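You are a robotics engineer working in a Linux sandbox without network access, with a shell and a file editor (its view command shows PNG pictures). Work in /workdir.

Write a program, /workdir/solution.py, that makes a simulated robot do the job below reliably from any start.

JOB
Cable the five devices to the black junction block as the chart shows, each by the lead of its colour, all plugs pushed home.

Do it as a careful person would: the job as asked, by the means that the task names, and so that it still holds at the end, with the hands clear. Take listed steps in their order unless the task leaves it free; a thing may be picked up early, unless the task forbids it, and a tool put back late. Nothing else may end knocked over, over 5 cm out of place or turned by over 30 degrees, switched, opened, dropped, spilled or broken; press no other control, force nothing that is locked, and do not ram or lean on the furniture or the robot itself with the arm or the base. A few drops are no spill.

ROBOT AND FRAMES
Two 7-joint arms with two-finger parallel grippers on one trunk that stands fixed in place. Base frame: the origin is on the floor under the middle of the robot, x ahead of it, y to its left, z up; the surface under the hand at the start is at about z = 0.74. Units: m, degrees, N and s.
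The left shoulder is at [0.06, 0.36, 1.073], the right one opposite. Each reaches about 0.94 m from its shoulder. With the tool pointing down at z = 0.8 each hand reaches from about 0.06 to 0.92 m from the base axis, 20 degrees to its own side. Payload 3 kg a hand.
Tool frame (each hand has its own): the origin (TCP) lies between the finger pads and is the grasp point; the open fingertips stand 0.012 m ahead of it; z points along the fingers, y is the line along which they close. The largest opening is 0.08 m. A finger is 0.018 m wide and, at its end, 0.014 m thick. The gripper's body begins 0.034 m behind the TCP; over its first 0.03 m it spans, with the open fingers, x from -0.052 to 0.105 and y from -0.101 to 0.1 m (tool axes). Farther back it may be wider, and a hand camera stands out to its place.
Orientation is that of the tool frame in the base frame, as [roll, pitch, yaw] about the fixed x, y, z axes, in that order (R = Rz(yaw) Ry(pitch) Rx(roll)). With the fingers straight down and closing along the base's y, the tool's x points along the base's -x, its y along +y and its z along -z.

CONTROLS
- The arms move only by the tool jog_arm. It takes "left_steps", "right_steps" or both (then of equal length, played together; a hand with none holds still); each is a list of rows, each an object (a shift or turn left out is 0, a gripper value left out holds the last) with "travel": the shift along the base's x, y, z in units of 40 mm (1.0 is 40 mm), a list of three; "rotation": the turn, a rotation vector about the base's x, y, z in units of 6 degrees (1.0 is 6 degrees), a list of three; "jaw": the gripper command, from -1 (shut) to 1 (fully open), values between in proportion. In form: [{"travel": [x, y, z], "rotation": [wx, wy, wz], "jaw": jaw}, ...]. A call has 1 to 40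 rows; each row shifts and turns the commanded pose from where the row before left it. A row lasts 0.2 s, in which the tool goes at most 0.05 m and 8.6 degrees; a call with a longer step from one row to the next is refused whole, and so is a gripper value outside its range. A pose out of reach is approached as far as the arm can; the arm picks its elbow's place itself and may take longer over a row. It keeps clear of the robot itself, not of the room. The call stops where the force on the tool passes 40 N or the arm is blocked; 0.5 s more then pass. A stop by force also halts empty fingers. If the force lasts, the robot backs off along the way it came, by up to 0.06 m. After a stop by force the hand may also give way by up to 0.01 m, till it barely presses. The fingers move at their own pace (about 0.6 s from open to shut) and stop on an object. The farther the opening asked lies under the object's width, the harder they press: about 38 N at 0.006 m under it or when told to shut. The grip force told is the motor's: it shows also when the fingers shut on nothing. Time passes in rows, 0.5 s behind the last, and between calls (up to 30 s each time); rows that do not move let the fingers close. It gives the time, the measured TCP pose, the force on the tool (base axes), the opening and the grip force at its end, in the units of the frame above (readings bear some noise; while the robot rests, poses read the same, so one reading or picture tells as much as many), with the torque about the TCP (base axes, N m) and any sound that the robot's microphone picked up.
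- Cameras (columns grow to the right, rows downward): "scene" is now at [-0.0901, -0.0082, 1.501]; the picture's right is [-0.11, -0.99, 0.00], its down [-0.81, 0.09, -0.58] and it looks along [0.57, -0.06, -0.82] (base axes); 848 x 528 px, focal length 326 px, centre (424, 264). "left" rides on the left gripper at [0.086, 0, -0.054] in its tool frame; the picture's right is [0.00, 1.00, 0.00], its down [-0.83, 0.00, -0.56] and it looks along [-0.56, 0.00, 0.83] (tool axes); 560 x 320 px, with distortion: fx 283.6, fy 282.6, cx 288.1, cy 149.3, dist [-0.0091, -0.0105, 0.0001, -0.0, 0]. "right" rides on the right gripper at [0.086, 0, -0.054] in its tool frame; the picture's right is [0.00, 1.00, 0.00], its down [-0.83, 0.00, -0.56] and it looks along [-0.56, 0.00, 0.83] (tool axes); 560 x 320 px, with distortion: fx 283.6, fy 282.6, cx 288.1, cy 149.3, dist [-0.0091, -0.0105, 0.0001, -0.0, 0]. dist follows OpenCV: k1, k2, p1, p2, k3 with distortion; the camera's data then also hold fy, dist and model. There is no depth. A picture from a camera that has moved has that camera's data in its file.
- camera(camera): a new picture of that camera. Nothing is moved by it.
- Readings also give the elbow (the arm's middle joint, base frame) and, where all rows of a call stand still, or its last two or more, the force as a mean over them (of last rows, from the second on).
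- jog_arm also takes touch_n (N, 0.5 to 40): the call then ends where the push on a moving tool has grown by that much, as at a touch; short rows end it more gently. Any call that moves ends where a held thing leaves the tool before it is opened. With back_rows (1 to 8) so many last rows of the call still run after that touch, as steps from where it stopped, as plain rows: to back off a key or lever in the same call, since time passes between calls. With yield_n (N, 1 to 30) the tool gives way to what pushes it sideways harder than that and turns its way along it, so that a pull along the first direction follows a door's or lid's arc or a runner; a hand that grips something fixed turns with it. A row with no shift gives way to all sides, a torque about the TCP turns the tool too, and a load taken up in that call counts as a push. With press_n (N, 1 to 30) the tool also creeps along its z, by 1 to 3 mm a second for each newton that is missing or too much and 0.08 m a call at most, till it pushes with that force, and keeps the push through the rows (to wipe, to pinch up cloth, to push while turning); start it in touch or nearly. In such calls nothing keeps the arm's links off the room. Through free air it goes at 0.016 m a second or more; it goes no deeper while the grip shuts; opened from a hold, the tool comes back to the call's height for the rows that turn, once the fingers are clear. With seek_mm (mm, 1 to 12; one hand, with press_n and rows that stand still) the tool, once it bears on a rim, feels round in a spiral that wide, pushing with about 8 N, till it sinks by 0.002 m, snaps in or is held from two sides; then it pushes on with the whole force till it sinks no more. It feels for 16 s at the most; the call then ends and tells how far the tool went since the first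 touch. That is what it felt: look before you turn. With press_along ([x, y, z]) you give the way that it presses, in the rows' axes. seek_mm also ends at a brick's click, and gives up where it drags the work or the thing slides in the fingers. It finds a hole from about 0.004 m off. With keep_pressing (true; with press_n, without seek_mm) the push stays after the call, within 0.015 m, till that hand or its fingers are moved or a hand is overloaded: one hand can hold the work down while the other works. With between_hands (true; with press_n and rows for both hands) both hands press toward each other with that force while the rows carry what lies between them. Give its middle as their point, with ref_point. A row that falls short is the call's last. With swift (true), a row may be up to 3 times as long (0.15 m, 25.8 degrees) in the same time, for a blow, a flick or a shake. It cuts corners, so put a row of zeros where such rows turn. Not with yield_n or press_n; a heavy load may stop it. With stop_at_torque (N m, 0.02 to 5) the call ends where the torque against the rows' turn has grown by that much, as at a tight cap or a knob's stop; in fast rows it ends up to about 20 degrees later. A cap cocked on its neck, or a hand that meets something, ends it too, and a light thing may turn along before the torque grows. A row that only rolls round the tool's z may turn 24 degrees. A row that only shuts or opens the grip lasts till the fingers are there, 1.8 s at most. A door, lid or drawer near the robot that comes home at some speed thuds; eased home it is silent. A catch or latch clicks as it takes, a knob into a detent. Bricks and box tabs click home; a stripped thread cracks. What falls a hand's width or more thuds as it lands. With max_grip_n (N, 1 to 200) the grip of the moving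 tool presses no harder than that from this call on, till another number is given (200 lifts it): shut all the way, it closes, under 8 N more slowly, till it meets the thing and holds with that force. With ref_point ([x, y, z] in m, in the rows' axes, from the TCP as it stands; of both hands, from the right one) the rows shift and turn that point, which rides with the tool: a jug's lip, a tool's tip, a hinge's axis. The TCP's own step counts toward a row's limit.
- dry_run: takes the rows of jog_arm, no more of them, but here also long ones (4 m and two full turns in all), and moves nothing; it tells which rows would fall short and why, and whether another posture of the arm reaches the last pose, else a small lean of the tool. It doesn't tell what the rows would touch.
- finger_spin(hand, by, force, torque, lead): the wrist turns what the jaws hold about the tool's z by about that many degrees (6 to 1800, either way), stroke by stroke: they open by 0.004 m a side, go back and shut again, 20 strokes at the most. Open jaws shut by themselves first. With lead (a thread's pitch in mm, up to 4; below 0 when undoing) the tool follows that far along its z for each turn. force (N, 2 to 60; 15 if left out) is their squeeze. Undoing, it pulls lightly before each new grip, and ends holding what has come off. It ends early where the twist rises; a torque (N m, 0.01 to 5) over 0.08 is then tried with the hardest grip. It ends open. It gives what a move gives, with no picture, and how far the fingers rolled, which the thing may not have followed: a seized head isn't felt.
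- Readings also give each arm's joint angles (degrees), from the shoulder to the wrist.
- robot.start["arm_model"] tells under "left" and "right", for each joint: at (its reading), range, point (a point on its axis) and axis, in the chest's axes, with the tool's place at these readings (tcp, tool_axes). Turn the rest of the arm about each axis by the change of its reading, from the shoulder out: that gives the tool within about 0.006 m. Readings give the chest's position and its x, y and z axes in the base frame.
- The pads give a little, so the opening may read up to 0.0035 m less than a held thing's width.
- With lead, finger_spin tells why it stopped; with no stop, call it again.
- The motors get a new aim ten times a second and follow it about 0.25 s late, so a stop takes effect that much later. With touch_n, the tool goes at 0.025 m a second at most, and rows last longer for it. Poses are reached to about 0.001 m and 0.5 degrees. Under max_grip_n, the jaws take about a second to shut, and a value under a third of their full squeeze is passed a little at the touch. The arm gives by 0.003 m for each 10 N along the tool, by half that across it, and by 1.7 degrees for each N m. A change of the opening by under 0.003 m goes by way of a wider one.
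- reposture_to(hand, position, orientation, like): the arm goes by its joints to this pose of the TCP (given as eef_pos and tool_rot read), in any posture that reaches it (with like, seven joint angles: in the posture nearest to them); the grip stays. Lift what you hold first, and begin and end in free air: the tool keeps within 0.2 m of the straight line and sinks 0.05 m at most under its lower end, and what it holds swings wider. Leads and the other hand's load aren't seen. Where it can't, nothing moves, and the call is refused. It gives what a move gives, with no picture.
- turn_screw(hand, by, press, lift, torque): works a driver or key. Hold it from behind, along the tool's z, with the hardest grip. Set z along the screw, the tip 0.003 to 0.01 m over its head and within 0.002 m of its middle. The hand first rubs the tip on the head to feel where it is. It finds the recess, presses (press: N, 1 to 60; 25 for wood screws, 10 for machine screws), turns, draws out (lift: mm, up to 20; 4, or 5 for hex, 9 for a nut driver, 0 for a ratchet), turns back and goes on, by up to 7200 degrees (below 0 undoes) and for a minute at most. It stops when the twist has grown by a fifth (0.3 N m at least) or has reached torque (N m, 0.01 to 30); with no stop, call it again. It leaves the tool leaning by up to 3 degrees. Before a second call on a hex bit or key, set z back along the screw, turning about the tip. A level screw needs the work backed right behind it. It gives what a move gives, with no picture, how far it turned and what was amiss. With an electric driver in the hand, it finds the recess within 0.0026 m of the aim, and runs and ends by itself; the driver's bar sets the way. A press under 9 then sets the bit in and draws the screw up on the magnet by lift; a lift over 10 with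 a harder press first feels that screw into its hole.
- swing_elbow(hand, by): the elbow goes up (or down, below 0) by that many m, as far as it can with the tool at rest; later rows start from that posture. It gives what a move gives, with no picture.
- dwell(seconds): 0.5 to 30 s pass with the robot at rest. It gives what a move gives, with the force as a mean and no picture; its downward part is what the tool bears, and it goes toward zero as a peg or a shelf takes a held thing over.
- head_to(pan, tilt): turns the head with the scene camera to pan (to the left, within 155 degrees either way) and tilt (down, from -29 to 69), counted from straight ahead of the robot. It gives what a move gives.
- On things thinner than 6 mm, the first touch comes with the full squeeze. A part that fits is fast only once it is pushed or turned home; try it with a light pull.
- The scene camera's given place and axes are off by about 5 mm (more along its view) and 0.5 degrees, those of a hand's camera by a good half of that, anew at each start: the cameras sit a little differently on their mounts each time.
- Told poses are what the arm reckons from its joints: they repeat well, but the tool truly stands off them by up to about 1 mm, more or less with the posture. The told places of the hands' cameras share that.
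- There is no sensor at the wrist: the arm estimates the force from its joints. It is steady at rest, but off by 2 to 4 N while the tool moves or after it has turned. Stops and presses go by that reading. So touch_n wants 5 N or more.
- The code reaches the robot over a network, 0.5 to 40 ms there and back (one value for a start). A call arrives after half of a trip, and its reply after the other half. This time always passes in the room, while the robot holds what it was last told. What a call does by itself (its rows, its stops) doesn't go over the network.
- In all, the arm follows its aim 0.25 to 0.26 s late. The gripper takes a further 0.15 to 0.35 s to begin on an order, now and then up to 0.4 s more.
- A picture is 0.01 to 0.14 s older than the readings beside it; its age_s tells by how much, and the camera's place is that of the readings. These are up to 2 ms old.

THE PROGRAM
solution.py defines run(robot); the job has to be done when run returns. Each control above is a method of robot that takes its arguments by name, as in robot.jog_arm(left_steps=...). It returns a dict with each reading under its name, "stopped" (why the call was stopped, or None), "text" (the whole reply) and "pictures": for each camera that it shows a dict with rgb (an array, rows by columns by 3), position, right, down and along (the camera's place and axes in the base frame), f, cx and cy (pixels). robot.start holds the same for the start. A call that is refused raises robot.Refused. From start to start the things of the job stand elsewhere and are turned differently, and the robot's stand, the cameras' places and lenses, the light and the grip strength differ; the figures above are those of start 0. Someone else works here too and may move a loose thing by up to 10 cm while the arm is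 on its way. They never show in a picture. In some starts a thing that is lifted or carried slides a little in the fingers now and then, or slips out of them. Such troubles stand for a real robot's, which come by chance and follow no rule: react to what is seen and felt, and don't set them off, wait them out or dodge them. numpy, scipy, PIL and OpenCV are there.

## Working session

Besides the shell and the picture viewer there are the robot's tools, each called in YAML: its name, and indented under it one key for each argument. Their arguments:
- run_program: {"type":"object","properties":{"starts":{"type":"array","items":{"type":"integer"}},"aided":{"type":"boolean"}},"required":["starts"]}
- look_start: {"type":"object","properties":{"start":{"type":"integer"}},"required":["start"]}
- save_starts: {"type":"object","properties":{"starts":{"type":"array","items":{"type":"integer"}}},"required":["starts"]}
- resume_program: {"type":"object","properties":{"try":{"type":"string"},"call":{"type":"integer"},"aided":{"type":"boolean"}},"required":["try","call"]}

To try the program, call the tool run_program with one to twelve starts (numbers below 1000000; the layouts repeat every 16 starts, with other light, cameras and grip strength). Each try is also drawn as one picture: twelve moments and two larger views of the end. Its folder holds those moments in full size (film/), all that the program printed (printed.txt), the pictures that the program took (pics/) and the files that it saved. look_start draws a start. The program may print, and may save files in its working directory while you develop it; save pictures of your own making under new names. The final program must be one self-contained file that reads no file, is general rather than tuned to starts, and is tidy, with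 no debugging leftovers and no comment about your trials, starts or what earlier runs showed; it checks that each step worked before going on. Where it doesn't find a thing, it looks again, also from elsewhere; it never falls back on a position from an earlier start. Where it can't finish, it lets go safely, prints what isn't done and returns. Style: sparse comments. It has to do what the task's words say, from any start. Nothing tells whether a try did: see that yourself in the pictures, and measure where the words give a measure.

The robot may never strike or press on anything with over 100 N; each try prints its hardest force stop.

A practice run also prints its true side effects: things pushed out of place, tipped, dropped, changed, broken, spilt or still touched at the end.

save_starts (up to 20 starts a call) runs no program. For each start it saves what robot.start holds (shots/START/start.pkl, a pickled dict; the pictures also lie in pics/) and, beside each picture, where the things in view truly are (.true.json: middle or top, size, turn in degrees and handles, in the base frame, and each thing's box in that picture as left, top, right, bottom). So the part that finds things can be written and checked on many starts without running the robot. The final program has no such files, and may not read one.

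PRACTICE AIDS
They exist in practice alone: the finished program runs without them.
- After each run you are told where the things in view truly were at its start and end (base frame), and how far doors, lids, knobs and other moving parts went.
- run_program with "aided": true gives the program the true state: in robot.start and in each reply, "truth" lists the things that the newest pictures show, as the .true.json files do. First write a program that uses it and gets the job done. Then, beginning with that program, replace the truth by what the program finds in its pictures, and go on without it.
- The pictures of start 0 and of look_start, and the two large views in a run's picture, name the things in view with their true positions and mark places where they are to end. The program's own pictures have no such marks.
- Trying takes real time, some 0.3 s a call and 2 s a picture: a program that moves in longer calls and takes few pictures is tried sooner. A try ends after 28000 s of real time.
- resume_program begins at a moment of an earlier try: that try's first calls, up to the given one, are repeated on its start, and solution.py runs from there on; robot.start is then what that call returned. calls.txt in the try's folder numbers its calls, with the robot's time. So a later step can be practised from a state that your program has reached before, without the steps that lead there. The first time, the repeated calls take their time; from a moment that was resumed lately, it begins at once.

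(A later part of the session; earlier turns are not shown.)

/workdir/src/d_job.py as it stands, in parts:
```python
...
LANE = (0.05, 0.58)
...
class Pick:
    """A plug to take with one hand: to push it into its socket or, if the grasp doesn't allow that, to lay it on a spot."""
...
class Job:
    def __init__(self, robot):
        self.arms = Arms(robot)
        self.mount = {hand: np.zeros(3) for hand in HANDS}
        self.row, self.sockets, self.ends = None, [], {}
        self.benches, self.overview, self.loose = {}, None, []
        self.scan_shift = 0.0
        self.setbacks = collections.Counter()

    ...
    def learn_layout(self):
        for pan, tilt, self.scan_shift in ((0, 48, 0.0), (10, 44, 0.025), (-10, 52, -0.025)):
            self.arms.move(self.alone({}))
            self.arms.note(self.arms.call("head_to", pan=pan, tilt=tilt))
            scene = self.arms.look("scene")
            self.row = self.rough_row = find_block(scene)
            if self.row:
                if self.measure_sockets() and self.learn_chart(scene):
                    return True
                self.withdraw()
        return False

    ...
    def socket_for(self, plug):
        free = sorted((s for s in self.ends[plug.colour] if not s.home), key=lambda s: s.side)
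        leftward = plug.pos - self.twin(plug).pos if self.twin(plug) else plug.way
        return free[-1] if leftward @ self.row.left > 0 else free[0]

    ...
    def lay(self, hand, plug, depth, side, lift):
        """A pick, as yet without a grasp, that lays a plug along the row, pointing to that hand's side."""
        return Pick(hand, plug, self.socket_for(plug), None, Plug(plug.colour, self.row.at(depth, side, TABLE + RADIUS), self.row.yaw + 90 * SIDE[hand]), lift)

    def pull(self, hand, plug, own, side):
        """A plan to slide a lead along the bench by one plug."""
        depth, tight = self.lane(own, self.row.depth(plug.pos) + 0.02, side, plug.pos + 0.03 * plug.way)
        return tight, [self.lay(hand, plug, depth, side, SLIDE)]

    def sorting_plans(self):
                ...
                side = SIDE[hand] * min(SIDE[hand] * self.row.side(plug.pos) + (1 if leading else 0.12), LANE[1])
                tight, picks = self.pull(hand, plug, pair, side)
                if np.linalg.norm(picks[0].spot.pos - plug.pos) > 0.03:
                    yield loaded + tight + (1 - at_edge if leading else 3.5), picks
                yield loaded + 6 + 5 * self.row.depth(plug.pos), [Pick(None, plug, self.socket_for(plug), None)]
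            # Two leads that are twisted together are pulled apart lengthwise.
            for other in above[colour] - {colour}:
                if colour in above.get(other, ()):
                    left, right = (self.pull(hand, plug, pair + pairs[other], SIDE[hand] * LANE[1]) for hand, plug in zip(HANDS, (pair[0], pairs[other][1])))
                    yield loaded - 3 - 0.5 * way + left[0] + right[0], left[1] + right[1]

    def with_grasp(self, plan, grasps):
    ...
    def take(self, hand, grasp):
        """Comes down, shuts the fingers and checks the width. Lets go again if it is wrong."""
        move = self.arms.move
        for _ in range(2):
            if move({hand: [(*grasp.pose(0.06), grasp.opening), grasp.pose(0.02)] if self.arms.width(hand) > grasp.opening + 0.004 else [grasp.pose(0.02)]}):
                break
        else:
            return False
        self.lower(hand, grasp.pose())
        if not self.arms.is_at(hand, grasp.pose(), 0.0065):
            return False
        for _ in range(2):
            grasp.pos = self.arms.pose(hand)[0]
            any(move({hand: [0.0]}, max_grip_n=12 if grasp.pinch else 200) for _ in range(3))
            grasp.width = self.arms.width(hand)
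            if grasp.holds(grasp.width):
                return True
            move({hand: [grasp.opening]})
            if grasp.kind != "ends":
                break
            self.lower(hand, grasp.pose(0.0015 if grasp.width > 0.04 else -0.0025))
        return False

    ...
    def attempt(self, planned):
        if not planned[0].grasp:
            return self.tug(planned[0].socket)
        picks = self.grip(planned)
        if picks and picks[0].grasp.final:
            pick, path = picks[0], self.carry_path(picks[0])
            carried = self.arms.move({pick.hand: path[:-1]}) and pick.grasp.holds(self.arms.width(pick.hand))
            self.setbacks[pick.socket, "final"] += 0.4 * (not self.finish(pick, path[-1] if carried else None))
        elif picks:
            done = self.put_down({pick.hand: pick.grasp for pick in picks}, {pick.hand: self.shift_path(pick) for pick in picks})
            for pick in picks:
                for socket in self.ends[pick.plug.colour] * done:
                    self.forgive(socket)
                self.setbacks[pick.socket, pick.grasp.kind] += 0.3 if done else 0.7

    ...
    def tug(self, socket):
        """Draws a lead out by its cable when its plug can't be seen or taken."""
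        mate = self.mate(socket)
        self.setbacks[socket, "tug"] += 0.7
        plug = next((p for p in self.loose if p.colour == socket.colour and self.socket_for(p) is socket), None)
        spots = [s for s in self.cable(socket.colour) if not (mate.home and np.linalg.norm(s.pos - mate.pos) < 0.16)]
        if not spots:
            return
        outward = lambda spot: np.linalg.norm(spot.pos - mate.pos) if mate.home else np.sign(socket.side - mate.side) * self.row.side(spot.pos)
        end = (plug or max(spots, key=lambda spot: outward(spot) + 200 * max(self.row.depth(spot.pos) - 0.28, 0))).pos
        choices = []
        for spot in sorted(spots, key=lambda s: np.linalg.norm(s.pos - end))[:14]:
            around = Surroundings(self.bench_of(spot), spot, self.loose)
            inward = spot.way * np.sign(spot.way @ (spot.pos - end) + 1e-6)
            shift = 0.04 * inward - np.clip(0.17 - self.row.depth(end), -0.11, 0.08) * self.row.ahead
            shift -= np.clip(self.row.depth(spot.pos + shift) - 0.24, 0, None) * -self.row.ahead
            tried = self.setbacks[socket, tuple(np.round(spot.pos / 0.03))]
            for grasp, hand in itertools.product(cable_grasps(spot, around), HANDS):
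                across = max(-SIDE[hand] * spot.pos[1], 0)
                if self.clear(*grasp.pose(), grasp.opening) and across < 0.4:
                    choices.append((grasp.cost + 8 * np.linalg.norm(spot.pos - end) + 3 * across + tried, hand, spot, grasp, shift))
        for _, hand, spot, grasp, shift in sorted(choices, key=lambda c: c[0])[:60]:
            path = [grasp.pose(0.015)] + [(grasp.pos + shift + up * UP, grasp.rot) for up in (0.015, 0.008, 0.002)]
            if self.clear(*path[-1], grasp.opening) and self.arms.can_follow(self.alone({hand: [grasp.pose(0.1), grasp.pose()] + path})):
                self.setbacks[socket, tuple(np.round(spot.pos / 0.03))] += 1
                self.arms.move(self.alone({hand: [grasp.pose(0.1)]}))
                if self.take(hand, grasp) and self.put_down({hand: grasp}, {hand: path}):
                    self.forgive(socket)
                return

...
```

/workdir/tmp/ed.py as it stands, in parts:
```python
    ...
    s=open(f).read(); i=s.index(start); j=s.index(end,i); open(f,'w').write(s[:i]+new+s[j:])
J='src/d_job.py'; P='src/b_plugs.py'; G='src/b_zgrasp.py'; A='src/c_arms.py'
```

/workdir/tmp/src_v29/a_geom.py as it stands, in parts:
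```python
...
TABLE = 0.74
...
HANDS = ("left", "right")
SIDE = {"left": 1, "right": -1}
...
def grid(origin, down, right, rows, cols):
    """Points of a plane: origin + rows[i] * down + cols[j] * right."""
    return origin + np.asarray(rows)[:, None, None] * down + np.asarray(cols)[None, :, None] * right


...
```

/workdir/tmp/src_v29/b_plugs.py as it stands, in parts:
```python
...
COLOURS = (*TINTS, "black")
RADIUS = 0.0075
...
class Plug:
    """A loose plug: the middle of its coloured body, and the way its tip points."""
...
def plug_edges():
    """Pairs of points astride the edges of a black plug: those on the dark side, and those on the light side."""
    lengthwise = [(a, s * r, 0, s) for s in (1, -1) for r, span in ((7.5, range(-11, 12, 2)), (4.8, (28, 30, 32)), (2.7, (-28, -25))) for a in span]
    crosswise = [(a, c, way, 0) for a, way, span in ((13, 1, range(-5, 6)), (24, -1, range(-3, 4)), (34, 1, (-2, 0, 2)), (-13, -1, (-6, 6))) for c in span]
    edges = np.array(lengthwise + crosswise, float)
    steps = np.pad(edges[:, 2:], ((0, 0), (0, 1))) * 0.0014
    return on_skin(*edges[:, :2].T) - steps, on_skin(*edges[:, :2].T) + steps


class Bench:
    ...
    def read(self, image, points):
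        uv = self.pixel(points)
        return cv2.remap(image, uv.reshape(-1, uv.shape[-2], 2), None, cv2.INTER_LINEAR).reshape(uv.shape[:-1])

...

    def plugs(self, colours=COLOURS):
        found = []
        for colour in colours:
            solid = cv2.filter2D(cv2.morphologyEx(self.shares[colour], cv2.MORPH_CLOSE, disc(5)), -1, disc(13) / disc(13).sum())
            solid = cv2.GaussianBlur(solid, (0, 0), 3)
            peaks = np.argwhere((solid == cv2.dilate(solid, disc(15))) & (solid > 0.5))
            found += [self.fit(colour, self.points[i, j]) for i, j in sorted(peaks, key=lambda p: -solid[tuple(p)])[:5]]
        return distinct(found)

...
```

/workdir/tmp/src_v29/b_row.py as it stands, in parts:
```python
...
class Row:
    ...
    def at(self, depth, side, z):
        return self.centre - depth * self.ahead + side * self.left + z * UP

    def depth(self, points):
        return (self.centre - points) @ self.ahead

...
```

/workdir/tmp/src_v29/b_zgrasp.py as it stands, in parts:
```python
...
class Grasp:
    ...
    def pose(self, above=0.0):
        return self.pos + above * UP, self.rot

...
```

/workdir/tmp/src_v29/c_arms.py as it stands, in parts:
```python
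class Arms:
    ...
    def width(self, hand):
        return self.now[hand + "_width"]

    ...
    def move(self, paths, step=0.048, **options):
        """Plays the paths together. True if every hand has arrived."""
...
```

```bash
cd /workdir && cat src/b_zgrasp.py src/b_mount.py; cat devtail.py
```

```text
TIP = 0.034
NOSE_IN = 0.0115


def hand_shape(opening):
    """Points on the fingers, and on the rest of the hand, in the tool's frame."""
    fingers = [(x, side * (opening / 2 + y), z) for x in (-0.009, 0.009) for side in (1, -1)
               for y, z in ((0, 0.012), (0.014, 0.012), (0, -0.01), (0.016, -0.01), (0.012, -0.022), (0.028, -0.022))]
    body = [(x, y, z) for x in (-0.022, 0.0, 0.028) for y in np.arange(-0.1, 0.101, 0.01) for z in (-0.034, -0.1)]
    boxes = [(x, y, z) for x, z in ((-0.052, -0.046), (-0.052, -0.085), (0.06, -0.04), (0.094, -0.048)) for y in (-0.018, 0, 0.018)]
    return np.array(fingers), np.array(body + boxes)


def collides(pos, rot, opening, row, sockets):
    fingers, rest = (pos + part @ rot.T for part in hand_shape(opening))
    points = np.vstack([fingers, rest])
    depth, side, height = row.depth(points), row.side(points), points[:, 2] - TABLE
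    sides = [s.side for s in sockets]
    along_row = (side < max(sides) + 0.05) & (side > min(sides) - 0.05)
    hit = along_row & (((depth < 0.002) & (height < 0.083)) | ((depth < -0.0095) & (height < 0.225)))
    for socket in sockets:
        if socket.home:
            hit |= (np.abs(side - socket.side) < 0.01) & (height < np.interp(depth, (0.04, 0.05, 0.08, 0.081), (0.051, 0.046, 0.04, -1)))
    return bool(hit.any() or rest[:, 2].min() < TABLE + 0.016)


class Grasp:
    """A way to take a lead. With a final one its plug can be pushed in; the other kinds only serve to move it."""

    WIDTHS = {"final": (0.0122, 0.0156), "side": (0.011, 0.018), "ends": (0.024, 0.05), "corners": (0.024, 0.058), "cable": (0.0015, 0.008)}

    def __init__(self, kind, pos, yaw, lean, opening, cost):
        self.kind, self.pos, self.yaw, self.lean, self.opening, self.cost = kind, pos, wrap(yaw), lean, opening, cost
        self.rot = tool_rot(yaw, lean)
        self.final, self.pinch = kind == "final", kind in ("ends", "corners")
        self.width = None

    def pose(self, above=0.0):
        return self.pos + above * UP, self.rot

    def holds(self, width):
        return self.WIDTHS[self.kind][0] < width < self.WIDTHS[self.kind][1]


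def tip_drop(lean):
    """How far the fingers' lowest corner lies under the TCP."""
    return 0.012 * np.cos(np.radians(lean)) + 0.009 * np.sin(np.radians(abs(lean)))


class Surroundings:
    """How high other leads lie around a plug, in mm."""

    def __init__(self, bench, plug, others):
        self.bench = bench
        offset = bench.points - plug.pos
        along, across = offset @ plug.way, np.abs(offset @ plug.left)
        own = (along > -0.075) & (along < TIP + 0.006) & (across < np.interp(along, (-0.075, -0.022), (0.02, 0.012)))
        tinted = {colour: bench.shares[colour] > 0.5 for colour in TINTS}
        lying = np.any([mask & ~(own & (colour == plug.colour)) for colour, mask in tinted.items()], 0)
        # Dark patches count as the black lead only if they reach beyond the shadows under the others.
        dark = cv2.morphologyEx((bench.shares["black"] > 0.7).astype(np.uint8), cv2.MORPH_OPEN, disc(3)) > 0
        dark &= ~(own & (((along > 0.02) & (across < 0.008)) | (plug.colour == "black")))
        shaded = own | (cv2.dilate(np.any(list(tinted.values()), 0).astype(np.uint8), disc(11)) > 0)
        count, labels = cv2.connectedComponents(dark.astype(np.uint8))
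        lying |= dark & (np.bincount(labels[~shaded & (bench.shares["black"] > 0.9)], minlength=count) > 20)[labels]
        self.height = 5 * cv2.morphologyEx(lying.astype(np.float32), cv2.MORPH_OPEN, np.ones((2, 2)))
        for other in others:
            outline = [other.pos + a * other.way + b * other.left for a, b in
                       ((-0.014, -0.008), (0.025, -0.008), (TIP, -0.005), (TIP, 0.005), (0.025, 0.008), (-0.014, 0.008))]
            cv2.fillPoly(self.height, [bench.pixel(np.array(outline)).astype(np.int32)], 15)

    def amounts(self, centre, yaw, along, across, above=0):
        """Square centimetres covered higher than that, to the left and to the right of a line."""
        strips = [grid(centre, heading(yaw), heading(yaw + turn), np.arange(*along, 0.001), np.arange(*across, 0.001)) for turn in (90, -90)]
        return np.array([(self.bench.read(self.height, strip) > above + 1).sum() / 100 for strip in strips])


def side_grasps(plug, around):
    """Fingers beside the plug. If they come down askew, the plug turns as they shut."""
    crossed = around.amounts(plug.pos, plug.yaw, (-0.016, 0.026), (0, 0.014)).min() > 0.15
    hemmed_in = around.amounts(plug.pos, plug.yaw, (-0.016, 0.008), (0, 0.014)).sum() > 0.7
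    for kind, turn, lean, shifts, base in (("final", 0, 20, (-0.003, -0.007), max(2.0 * crossed, 0.5 * hemmed_in)), ("side", 0, 4, (0, -0.006, 0.007, 0.014), 1.0),
                                           ("side", 0, 24, (0,), 1.2), ("side", 180, 4, (0, 0.007), 1.3), ("cable", 0, 4, (-0.04, -0.055), 2.6)):
        for shift, skew in itertools.product(shifts, (0, 12, 24) if kind == "final" else (0, 20, 38)):
            yaw = wrap(plug.yaw + turn)
            yaw -= np.clip(yaw, -skew, skew)
            opening = 0.027 + 0.0004 * skew
            centre = plug.pos * [1, 1, 0] + TABLE * UP + shift * plug.way
            under = lambda start, end, above=0: around.amounts(centre, yaw, (-0.012, 0.012), (start, end), above).sum()
            cost = base + skew / 40 + 20 * abs(shift - shifts[0]) + 3 * under(0, opening / 2 + 0.016, 10) + 2 * under(0, 0.006)
            over_cable = under(0.006, opening / 2 + 0.015) > 0.15
            gap = 0.0048 if over_cable else 0.0012
            yield Grasp(kind, centre + (gap + tip_drop(lean)) * UP, yaw, lean, opening, cost + 0.3 * over_cable + 1.4 * hemmed_in * (kind != "cable"))


def end_grasps(plug, around):
    """Fingertips on the plug's nose and on its back, above the cable: this fits in close to the devices."""
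    for turn, skew, (lean, short) in itertools.product((90, -90), (0, 10, 20), ((12, 0), (20, 0), (26, 0.002), (-25, 0))):
        yaw = wrap(plug.yaw + turn)
        yaw -= np.clip(yaw, -skew, skew)
        centre = plug.pos * [1, 1, 0] + TABLE * UP + 0.009 * plug.way
        cost = 1.6 + abs(lean - 10) / 100 + 0.4 * (lean > 20) + skew / 20 + abs(yaw) / 300
        cost += 1.5 * around.amounts(centre, yaw, (-0.01, 0.012), (0.016, 0.048), 10).sum()
        rise = 0.0097 + 0.012 / np.cos(np.radians(lean)) - short * np.tan(np.radians(lean))
        grasp = Grasp("ends", centre - short * heading(yaw) + rise * UP, yaw, lean, 0.066, cost)
        grasp.rot = Rotation.from_rotvec(5 * plug.left, degrees=True).as_matrix() @ grasp.rot
        yield grasp


def corner_grasps(plug, around):
    """The same with the front corners of the fingertips, which stand on the bench; the one at the nose toes in."""
    for turn, (toe, extra), lean in itertools.product((90, -90), ((14, 0), (7, 0.05), (0, 0.5)), (20, 26)):
        yaw, tilt = plug.yaw + turn, np.radians(lean)
        back = 0.001 + 0.012 * np.sin(tilt) + 0.009 * np.cos(tilt) - 0.0225 * np.sin(np.radians(toe))
        centre = plug.pos * [1, 1, 0] + TABLE * UP + 0.009 * plug.way - back * heading(yaw)
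        cost = 1.7 + extra + (lean - 20) / 30 + abs(wrap(yaw)) / 300
        cost += 0.3 * around.amounts(centre, yaw, (-0.006, 0.008), (0.016, 0.048)).sum()
        cost += 1.5 * around.amounts(centre, yaw, (-0.012, 0.014), (0.016, 0.048), 10).sum()
        yield Grasp("corners", centre + (0.0008 + tip_drop(lean)) * UP, yaw + np.sign(turn) * toe, lean, 0.066, cost)


def cable_grasps(spot, around):
    clutter = around.amounts(spot.pos, spot.yaw, (-0.015, 0.015), (0, 0.03)).sum()
    for turn, skew, lean in itertools.product((0, 180), (0, 25, 45), (4, 22, -22)):
        yaw = wrap(spot.yaw + turn)
        yaw -= np.clip(yaw, -skew, skew)
        pos = spot.pos * [1, 1, 0] + (TABLE + 0.0003 + tip_drop(lean)) * UP
        yield Grasp("cable", pos, yaw, lean, 0.024 + 0.0004 * skew, clutter + skew / 50 + abs(lean - 4) / 100 + abs(yaw) / 300)


PAD_OUTLINE = np.array([(396, 296), (512, 296), (590, 440), (578, 440), (518, 546), (428, 542), (406, 480), (416, 458),
                        (388, 434), (380, 380), (384, 344), (402, 336)]) / 1000
FINGER_OUTLINE = np.array([(355, 275), (585, 275), (690, 410), (1150, 700), (355, 700)]) / 1000
PAD_DEPTH = 0.083


def mount_error(views):
    """Where a hand's camera truly sits (in its own axes), from where it sees the open fingers' pads."""
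    px, corner = 0.002, np.array([0.24, 0.16])
    shape = np.zeros((260, 240), np.uint8)
    cv2.fillPoly(shape, [np.round((PAD_OUTLINE - corner) / px).astype(np.int32)], 1)
    edges = lambda image: cv2.GaussianBlur(image, (0, 0), 1.5) - cv2.GaussianBlur(image, (0, 0), 4)
    outline = -edges(shape.astype(np.float32))[55:-55, 55:-55]
    seen = []
    for side in (1, -1):
        planes = [grid(v.pos + v.axes[2], v.axes[1], side * v.axes[0], corner[1] + px * np.arange(260), corner[0] + px * np.arange(240)) for v in views]
        light = np.mean([np.log(v.sample(plane)[0].mean(2) + 15) for v, plane in zip(views, planes)], 0)
        match = cv2.matchTemplate(edges(light), outline, cv2.TM_CCORR)
        seen.append((np.array(np.unravel_index(match.argmax(), match.shape))[::-1] - 55) * px)
    middle = np.array([0.51, 0.43])
    wide, down = middle + np.mean(seen, 0)
    depth = PAD_DEPTH * middle[0] / wide
    return np.array([(seen[1][0] - seen[0][0]) / 2 * depth, middle[1] * PAD_DEPTH - down * depth, PAD_DEPTH - depth])


def correct(view, error):
    """Puts a hand's camera at its true place and marks the open fingers as hidden."""
    fingers = [view.pos + PAD_DEPTH * np.insert(FINGER_OUTLINE * [side, 1], 2, 1, 1) @ view.axes for side in (1, -1)]
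    view.pos = view.pos + error @ view.axes
    for finger in fingers:
        cv2.fillPoly(view.hidden, [view.project(finger).astype(np.int32)], 1)
    return view


import pickle as _pk, time as _time
np.set_printoptions(precision=3, suppress=True, linewidth=200)
_LOG = []
def _log(*a):
    with open('log.txt', 'a') as f: print(*a, file=f)
def _d(j, p): return 'd%.3f u%.3f' % (j.row.depth(p), j.row.side(p))
_N = [0]
def _wrap(cls, name, after):
    f = getattr(cls, name)
    def g(self, *a, **k):
        r = f(self, *a, **k); after(self, r, *a, **k); return r
    setattr(cls, name, g)
def _look(self, v, cam):
    _N[0] += 1; _pk.dump(vars(v), open('v%03d.pkl' % _N[0], 'wb'))
_wrap(Arms, 'look', _look)
def _move(self, ok, paths, *a, **k):
    if not ok and not (k.get('touch_n') == 20 or (len(paths) == 2 and not self.now['stopped'])):
        _log('    move', list(paths), k, 'ok' if ok else 'SHORT', self.now.get('heard'), str(self.now['stopped'])[:110], [(self.pose(h)[0], self.joints(h).round()) for h in paths] if not k else '')
_wrap(Arms, 'move', _move)
_wrap(Arms, 'reposture', lambda s, r, h, *a: _log('    reposture', h, r, s.joints(h).round(), s.now['time_s']))
_wrap(Arms, 'can_follow', lambda s, r, paths: r or _log('    cannot follow', [(h, p[1][0], round(yaw_of(-p[1][1][:, 0]))) for h, p in paths.items() if len(p) > 1], s._why))
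def _sv(j, r, v):
    _log('T%.0f survey v%d' % (j.arms.now['time_s'], _N[0]), ' '.join('%s(%.0f,%.0f,%.0f|%.2f)' % (p.colour[:2], 1000 * j.row.depth(p.pos), 1000 * j.row.side(p.pos), p.yaw, p.score) for p in j.loose))
    _pk.dump((vars(j.row), j.mount, [vars(s) for s in j.sockets]), open('state%03d.pkl' % _N[0], 'wb'))
_wrap(Job, 'survey', _sv)
def _ch(j, r):
    for p in r or [None]:
        _log('  choose', p and (p.hand, p.socket.colour, _d(j, (p.plug or p.socket).pos), 'to %.3f' % p.socket.side, p.grasp and (p.grasp.kind, round(p.grasp.yaw), p.grasp.lean, round(float(p.grasp.cost), 2))))
        if p and p.spot: _log('  spot', _d(j, p.spot.pos))
_wrap(Job, 'choose', lambda j, r, p: _ch(j, r))
_wrap(Job, 'close_look', lambda j, r, p: _log('  close v%d' % _N[0], r and ('off', ((r.plug.pos - p.plug.pos) * 1000).round(1), round(float(r.plug.score), 2), r.grasp.kind, r.grasp.lean, 'z%.4f' % r.grasp.pos[2], round(float(r.grasp.cost), 2))))
_wrap(Job, 'take', lambda j, r, h, g: _log('  take', r, 'w', g.width, 'z%.4f' % j.arms.pose(h)[0][2]))
_wrap(Job, 'put_down', lambda j, r, g, paths: _log('  put', r, *[_d(j, j.arms.pose(h)[0]) for h in paths]))
_wrap(Job, 'push_home', lambda j, r, h, seat: _log('  push', r, ((j.arms.pose(h)[0] - seat[0]) * 1000).round(1), 'w', j.arms.width(h), j.arms.now.get('heard'), str(j.arms.now['stopped'])[:70], j.arms.joints(h).round()))
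_wrap(Job, 'learn_layout', lambda j, r: _log('layout', r, j.row and j.row.centre, {h: (m * 1000).round(1) for h, m in j.mount.items()}, j.arms.now['time_s']))
_wrap(Job, 'tug', lambda j, r, s: _log('  tugged', s.colour, '%.3f' % s.side))
_wrap(Job, 'retest', lambda j, r, s: _log('  retested', s.colour, '%.3f' % s.side, s.home, s.doubtful))
_wrap(Job, 'check_row', lambda j, r: _log('  check_row v%d' % _N[0], [s.colour for s in j.sockets if s.doubtful]))
_wrap(Job, 'work', lambda j, r: print('time', j.arms.now['time_s'], 'home', sum(s.home for s in j.sockets), 'cpu', round(_time.process_time())))
_wrap(Arms, 'call', lambda s, r, name, **k: r.get('heard') not in (None, 'snap', []) and _log('    HEARD', r.get('heard'), name))

_PH = Job.push_home
def _push(self, hand, seat):
    steps = []; note = self.arms.note
    def spy(reply, goals=None):
        r = note(reply, goals)
        steps.append('      ~ %s F%s w%.4f %s %s' % (((self.arms.pose(hand)[0] - seat[0]) * 1000).round(1), np.round(reply[hand + '_wrist_force']), self.arms.width(hand), reply.get('heard'), str(reply['stopped'])[28:150]))
        return r
    self.arms.note = spy
    start = ((self.arms.pose(hand)[0] - seat[0]) * 1000).round(1)
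    r = _PH(self, hand, seat)
    del self.arms.note
    if len(steps) > 1 and not getattr(self, '_re', 0): _log('      from', start, '\n' + '\n'.join(steps))
    return r
Job.push_home = _push
_RT = Job.retest
def _rt(self, s):
    self._re = 1; _RT(self, s); self._re = 0
Job.retest = _rt
_wrap(Arms, 'call', lambda s, r, name, **k: 'passed its limit' in str(r.get('stopped')) and _log('    FORCE', name, {a: b for a, b in k.items() if 'steps' not in a}, r['stopped'][:60], r['time_s']))

_wrap(Arms, 'call', lambda s, r, name, **k: name == 'dry_run' and setattr(s, '_why', r['text'][:260].replace('\n', ' ')))
Arms._why = ''
_wrap(Job, 'finish', lambda j, r, p, seat: p.socket.doubtful and _log('  DOUBT'))
_wrap(Job, 'climb', lambda j, r, h: _log('    climbed', h, j.arms.pose(h)[0], j.arms.joints(h).round()))
```

```bash
cd /workdir && cp -r src tmp/src_v30pre && python - <<'E'
import re
def sub(path, a, b):
    s=open(path).read(); assert s.count(a)==1,(path,a,s.count(a)); open(path,'w').write(s.replace(a,b))
J='src/d_job.py'
sub(J,"        self.row, self.sockets, self.ends = None, [], {}\n","        self.row, self.rough_row, self.sockets, self.ends = None, None, [], {}\n")
sub(J,"        for pan, tilt, self.scan_shift in ((0, 48, 0.0), (10, 44, 0.025), (-10, 52, -0.025)):\n","        for pan, tilt, shift in ((0, 48, 0.0), (10, 44, 0.025), (-10, 52, -0.025)):\n            self.scan_shift = shift\n")
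sub(J,"        return Pick(hand, plug, self.socket_for(plug), None, Plug(plug.colour, self.row.at(depth, side, TABLE + RADIUS), self.row.yaw + 90 * SIDE[hand]), lift)\n",
"        spot = Plug(plug.colour, self.row.at(depth, side, TABLE + RADIUS), self.row.yaw + 90 * SIDE[hand])\n        return Pick(hand, plug, self.socket_for(plug), None, spot, lift)\n")
sub(J,"                    left, right = (self.pull(hand, plug, pair + pairs[other], SIDE[hand] * LANE[1]) for hand, plug in zip(HANDS, (pair[0], pairs[other][1])))\n",
"                    left, right = (self.pull(hand, plug, pair + pairs[other], SIDE[hand] * LANE[1])\n                                   for hand, plug in zip(HANDS, (pair[0], pairs[other][1])))\n")
sub(J,"            if move({hand: [(*grasp.pose(0.06), grasp.opening), grasp.pose(0.02)] if self.arms.width(hand) > grasp.opening + 0.004 else [grasp.pose(0.02)]}):\n",
"            narrowing = [(*grasp.pose(0.06), grasp.opening)] if self.arms.width(hand) > grasp.opening + 0.004 else []\n            if move({hand: narrowing + [grasp.pose(0.02)]}):\n")
sub(J,"""            shift -= np.clip(self.row.depth(spot.pos + shift) - 0.24, 0, None) * -self.row.ahead\n""","""            shift += max(self.row.depth(spot.pos + shift) - 0.24, 0) * self.row.ahead\n""")
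sub(J,"""            any(move({hand: [0.0]}, max_grip_n=12 if grasp.pinch else 200) for _ in range(3))\n""","""            for _ in range(3):\n                if move({hand: [0.0]}, max_grip_n=12 if grasp.pinch else 200):\n                    break\n""")
sub(J,"""                for socket in self.ends[pick.plug.colour] * done:\n""","""                for socket in self.ends[pick.plug.colour] if done else ():\n""")
P='src/b_plugs.py'
sub(P,"    def plugs(self, colours=COLOURS):\n        found = []\n        for colour in colours:\n","    def plugs(self):\n        found = []\n        for colour in COLOURS:\n")
sub(P,"    crosswise = [(a, c, way, 0) for a, way, span in ((13, 1, range(-5, 6)), (24, -1, range(-3, 4)), (34, 1, (-2, 0, 2)), (-13, -1, (-6, 6))) for c in span]\n",
"    crosswise = [(a, c, way, 0) for a, way, span in ((13, 1, range(-5, 6)), (24, -1, range(-3, 4)), (34, 1, (-2, 0, 2)), (-13, -1, (-6, 6)))\n                 for c in span]\n")
G='src/b_zgrasp.py'
sub(G,"""    for kind, turn, lean, shifts, base in (("final", 0, 20, (-0.003, -0.007), max(2.0 * crossed, 0.5 * hemmed_in)), ("side", 0, 4, (0, -0.006, 0.007, 0.014), 1.0),
                                           ("side", 0, 24, (0,), 1.2), ("side", 180, 4, (0, 0.007), 1.3), ("cable", 0, 4, (-0.04, -0.055), 2.6)):
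""","""    sorts = (("final", 0, 20, (-0.003, -0.007), max(2.0 * crossed, 0.5 * hemmed_in)), ("side", 0, 4, (0, -0.006, 0.007, 0.014), 1.0),
             ("side", 0, 24, (0,), 1.2), ("side", 180, 4, (0, 0.007), 1.3), ("cable", 0, 4, (-0.04, -0.055), 2.6))
    for kind, turn, lean, shifts, base in sorts:
""")
M='src/b_mount.py'
sub(M,"        planes = [grid(v.pos + v.axes[2], v.axes[1], side * v.axes[0], corner[1] + px * np.arange(260), corner[0] + px * np.arange(240)) for v in views]\n",
"        planes = [grid(v.pos + v.axes[2], v.axes[1], side * v.axes[0], corner[1] + px * np.arange(260), corner[0] + px * np.arange(240))\n                  for v in views]\n")
E
grep -n "plugs(" src/*.py; grep -n "def depth" -A3 src/b_row.py; ./build.sh final; awk 'length>150{print FILENAME": "FNR": "length}' src/*.py; cat src/b_chart.py src/b_row.py
```

```text
src/b_plugs.py:110:    def plugs(self):
src/d_job.py:138:        found = [p for p in distinct([p for bench in self.benches.values() for p in bench.plugs()]) if self.is_loose(p)]
src/d_job.py:385:        seen = [p for p in distinct(bench.plugs() + [bench.fit(plug.colour, plug.pos)]) if self.is_loose(p)]
17:    def depth(self, points):
18-        return (self.centre - points) @ self.ahead
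19-
20-    def side(self, points):
1312 solution.py


def find_bars(rgb):
    """The chart's five lines, as a mapping from (along a line, line number) to pixels."""
    paper = cv2.blur(cv2.morphologyEx(rgb, cv2.MORPH_CLOSE, np.ones((13, 13))), (7, 7))
    ink = 1 - (rgb / (paper + 1.0)).min(2)
    strokes = cv2.morphologyEx((ink > 0.42).astype(np.uint8), cv2.MORPH_OPEN, np.ones((1, 9)))
    count, labels, stats, _ = cv2.connectedComponentsWithStats(strokes)
    bars = []
    for i in np.flatnonzero(stats[1:, cv2.CC_STAT_WIDTH] > 45) + 1:
        y, x = np.nonzero(labels == i)
        line = np.polyfit(x, y, 1)
        if np.std(y - np.polyval(line, x)) < 2.6 and len(x) > 2.2 * np.ptp(x):
            bars.append([(end, np.polyval(line, end)) for end in (x.min(), x.max())])
    bars.sort(key=lambda bar: bar[0][1] + bar[1][1])
    ladder = np.array([(end, k) for k in range(5) for end in (0, 1)], float)
    best, mapping = 3.0, None
    for five in itertools.combinations(bars[:16], 5):
        ends = np.reshape(five, (10, 2))
        length = np.linalg.norm(ends[1] - ends[0])
        if np.ptp(ends[::2, 0]) < 0.5 * length and 0.6 < np.linalg.norm(ends[8] - ends[0]) / length < 1.4:
            fit = cv2.findHomography(ladder, ends)[0]
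            miss = np.abs(cv2.perspectiveTransform(ladder[None], fit)[0] - ends).mean() if fit is not None else np.inf
            if miss < best:
                best, mapping = miss, fit
    return mapping


def writing(label):
    """A label's letters, cut out and freed of shadows."""
    flat = label / cv2.morphologyEx(label, cv2.MORPH_CLOSE, np.ones((9, 9)))
    stats = cv2.connectedComponentsWithStats((flat < 0.65).astype(np.uint8))[2][1:]
    letters = stats[(stats[:, 3] > 9) & (stats[:, 3] < 25) & (stats[:, 2] > 5)]
    if not len(letters):
        return flat
    top, bottom = int(np.median(letters[:, 1])), int(np.median(letters[:, 1] + letters[:, 3]))
    return flat[top:bottom, letters[:, 0].min():(letters[:, 0] + letters[:, 2]).max()]


def likeness(word, field):
    scores = [0.0]
    for height, stretch in itertools.product(range(12, 25), (0.88, 0.92, 0.96, 1.0, 1.04)):
        sized = cv2.resize(word, (int(stretch * height * word.shape[1] / word.shape[0]), height), interpolation=cv2.INTER_AREA)
        sized = cv2.GaussianBlur(np.pad(sized, 2, constant_values=1), (0, 0), 1.2)
        if sized.shape[1] <= field.shape[1]:
            scores.append(cv2.matchTemplate(field, sized, cv2.TM_CCOEFF_NORMED).max())
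    return max(scores)


def read_chart(rgb, sockets):
    """For each colour the two sockets that the chart joins with it, or None if it isn't legible."""
    mapping = find_bars(rgb)
    if mapping is None:
        return None

    def field(k, start, end, half):
        spots = grid(np.zeros(2), np.array([0, 1]), np.array([1, 0]), k + np.arange(-half, half, 0.025), np.arange(start, end, 0.0058))
        uv = cv2.perspectiveTransform(spots, mapping).astype(np.float32)
        return cv2.remap(rgb, uv, None, cv2.INTER_CUBIC).astype(np.float32)

    def assign(scores, least):
        picks = optimize.linear_sum_assignment(scores, maximize=True)
        return picks[1] if len(picks[1]) == 5 and np.min(np.array(scores)[picks]) > least else None

    tones = [np.median(field(k, 0.1, 0.9, 0.04), (0, 1)) / np.percentile(field(k, 0.1, 0.9, 0.5), 75, (0, 1)) for k in range(5)]
    shares = colour_shares(1.5 * np.array([tones]))
    colours = assign([[shares[name][0, k] for name in COLOURS] for k in range(5)], 0.25)
    ends = []
    for on_block, start, end in ((False, -0.64, 0.03), (True, 0.98, 1.32)):
        some = [s for s in sockets if s.on_block == on_block]
        fields = [field(k - 0.18, start, end, 0.45).mean(2) for k in range(5)]
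        picks = assign([[likeness(writing(s.label), f) for s in some] for f in fields], 0.7)
        if picks is None or colours is None:
            return None
        ends.append([some[i] for i in picks])
    return {COLOURS[c]: pair for c, *pair in zip(colours, *ends)}


PITCH = 0.046


class Row:
    """The upright plane of the devices' faces; `ahead` points into it."""

    def __init__(self, centre, yaw):
        self.centre = np.array([centre[0], centre[1], 0.0])
        self.yaw = yaw
        self.ahead, self.left = heading(yaw), heading(yaw + 90)

    def at(self, depth, side, z):
        return self.centre - depth * self.ahead + side * self.left + z * UP

    def depth(self, points):
        return (self.centre - points) @ self.ahead

    def side(self, points):
        return (points - self.centre) @ self.left


def find_block(view):
    """The row, roughly, from the five white labels of the junction block."""
    best, row = 0.6, None
    rows, cols = np.arange(0.35, 0.9, PITCH / 16), np.arange(-0.5, 0.5, PITCH / 16)
    for yaw in np.arange(-15, 15.1, 1.5):
        points = grid((TABLE + 0.066) * UP, heading(yaw), heading(yaw + 90), rows, cols)
        light = np.log(view.sample(points)[0].mean(2) + 20)
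        label, gap = box_mean(light, -2, 2, -3, 3), box_mean(light, -2, 2, -2, 2)
        label = label - np.maximum(np.roll(gap, -8, 1), np.roll(gap, 8, 1))
        five = [np.roll(label, 16 * k, 1) for k in range(-2, 3)]
        score = np.mean(five, 0) + np.min(five, 0)
        if score.max() > best:
            best, row = score.max(), Row(points[np.unravel_index(score.argmax(), score.shape)], yaw)
    return row


def find_rings(view, row):
    """Points of the row's plane that the picture is round about."""
    px = 0.0005
    points = grid(row.at(0, row.side(view.pos), TABLE), UP, row.left, np.arange(0.008, 0.076, px), np.arange(-0.19, 0.19, px))
    rgb, seen = view.sample(points)
    tone = np.sqrt(rgb)
    radius = np.hypot(*np.mgrid[-24:25, -24:25])
    bands = [np.maximum(1 - np.abs(radius - r) / 2, 0) for r in range(8, 24, 2)]
    whole = sum(bands)
    mean = cv2.filter2D(tone, -1, whole / whole.sum())
    spread = (cv2.filter2D(tone ** 2, -1, whole / whole.sum()) - mean ** 2).sum(2)
    rings = sum(float(band.sum() / whole.sum()) * (cv2.filter2D(tone, -1, band / band.sum()) - mean) ** 2 for band in bands)
    inside = cv2.erode(seen.astype(np.uint8), disc(41), borderValue=0)
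    score = rings.sum(2) / (spread + 0.15) * inside
    peaks = np.argwhere((score == cv2.dilate(score, np.ones((61, 61)))) & (score > 0.45))
    return [points[i, j] for i, j in peaks]


def meeting_point(rays):
    across = [np.eye(3) - np.outer(way, way) for _, way in rays]
    point = np.linalg.solve(sum(across), sum(a @ start for a, (start, _) in zip(across, rays)))
    return point, max(np.linalg.norm(a @ (point - start)) for a, (start, _) in zip(across, rays))


def fit_row(views, row):
    """The row's plane as each hand measures it, from rings that it saw twice."""
    points = {}
    for hand, own in views.items():
        rings = [(view, point) for view in own for point in find_rings(view, row)]
        meetings = [meeting_point([(a.pos, unit(p - a.pos)), (b.pos, unit(q - b.pos))])
                    for (a, p), (b, q) in itertools.combinations(rings, 2) if a is not b and np.linalg.norm(p - q) < 0.03]
        points[hand] = np.array([p for p, miss in meetings if miss < 0.002 and abs(row.depth(p)) < 0.035])
        if len(points[hand]) < 3:
            return None
    pairs = [p - q for p, q in itertools.permutations(np.vstack(list(points.values())), 2) if row.side(p) - row.side(q) > 0.15]
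    turned = Row(row.centre, np.median([yaw_of(pair) - 90 for pair in pairs]) if pairs else row.yaw)
    return {hand: Row(turned.at(np.median(turned.depth(own)), 0, 0), turned.yaw) for hand, own in points.items()}


class Socket:
    """A socket, where each hand sees it, and the picture of its label."""

    def __init__(self, sightings, row):
        slant = lambda view, point: abs(row.side(point) - row.side(view.pos)) + 0.05
        mean = lambda some: np.average([p for _, _, p in some], 0, [slant(v, p) ** -2 for _, v, p in some])
        self.pos = mean(sightings)
        self.place = {hand: mean([s for s in sightings if s[0] == hand] or sightings) for hand in HANDS}
        self.side = row.side(self.pos)
        self.on_block = abs(self.side) < 2.6 * PITCH
        _, view, point = min(sightings, key=lambda s: slant(*s[1:]))
        half = 0.0105 if self.on_block else 0.0325
        patch = grid(point + 0.0245 * UP, -UP, -row.left, np.linspace(-0.0075, 0.0075, 31), np.arange(-half, half, 0.0005))
        self.label = view.sample(patch)[0].mean(2)
        self.face = grid(point, UP, row.left, *[np.arange(-0.011, 0.011, 0.0005)] * 2)
        self.empty, self.seen_from = view.sample(self.face)[0].mean(2), view.pos
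        self.colour = None
        self.home = self.doubtful = False

    def looks_empty(self, views):
        view = min(views, key=lambda v: np.linalg.norm(v.pos - self.seen_from))
        now = view.sample(self.face)[0].mean(2)
        return cv2.matchTemplate(now, self.empty[3:-3, 3:-3], cv2.TM_CCOEFF_NORMED).max() > 0.85


def find_sockets(views, rows):
    sightings = [(hand, view, point) for hand, own in views.items() for view in own for point in find_rings(view, rows[hand])]
    height = np.median([point[2] for _, _, point in sightings])
    row = rows["left"]
    sightings = sorted((s for s in sightings if abs(s[2][2] - height) < 0.004), key=lambda s: -row.side(s[2]))
    groups = []
    for sighting in sightings:
        if not groups or np.linalg.norm(groups[-1][-1][2] - sighting[2]) > 0.012:
            groups.append([])
        groups[-1].append(sighting)
    return [Socket(group, row) for group in groups]
```

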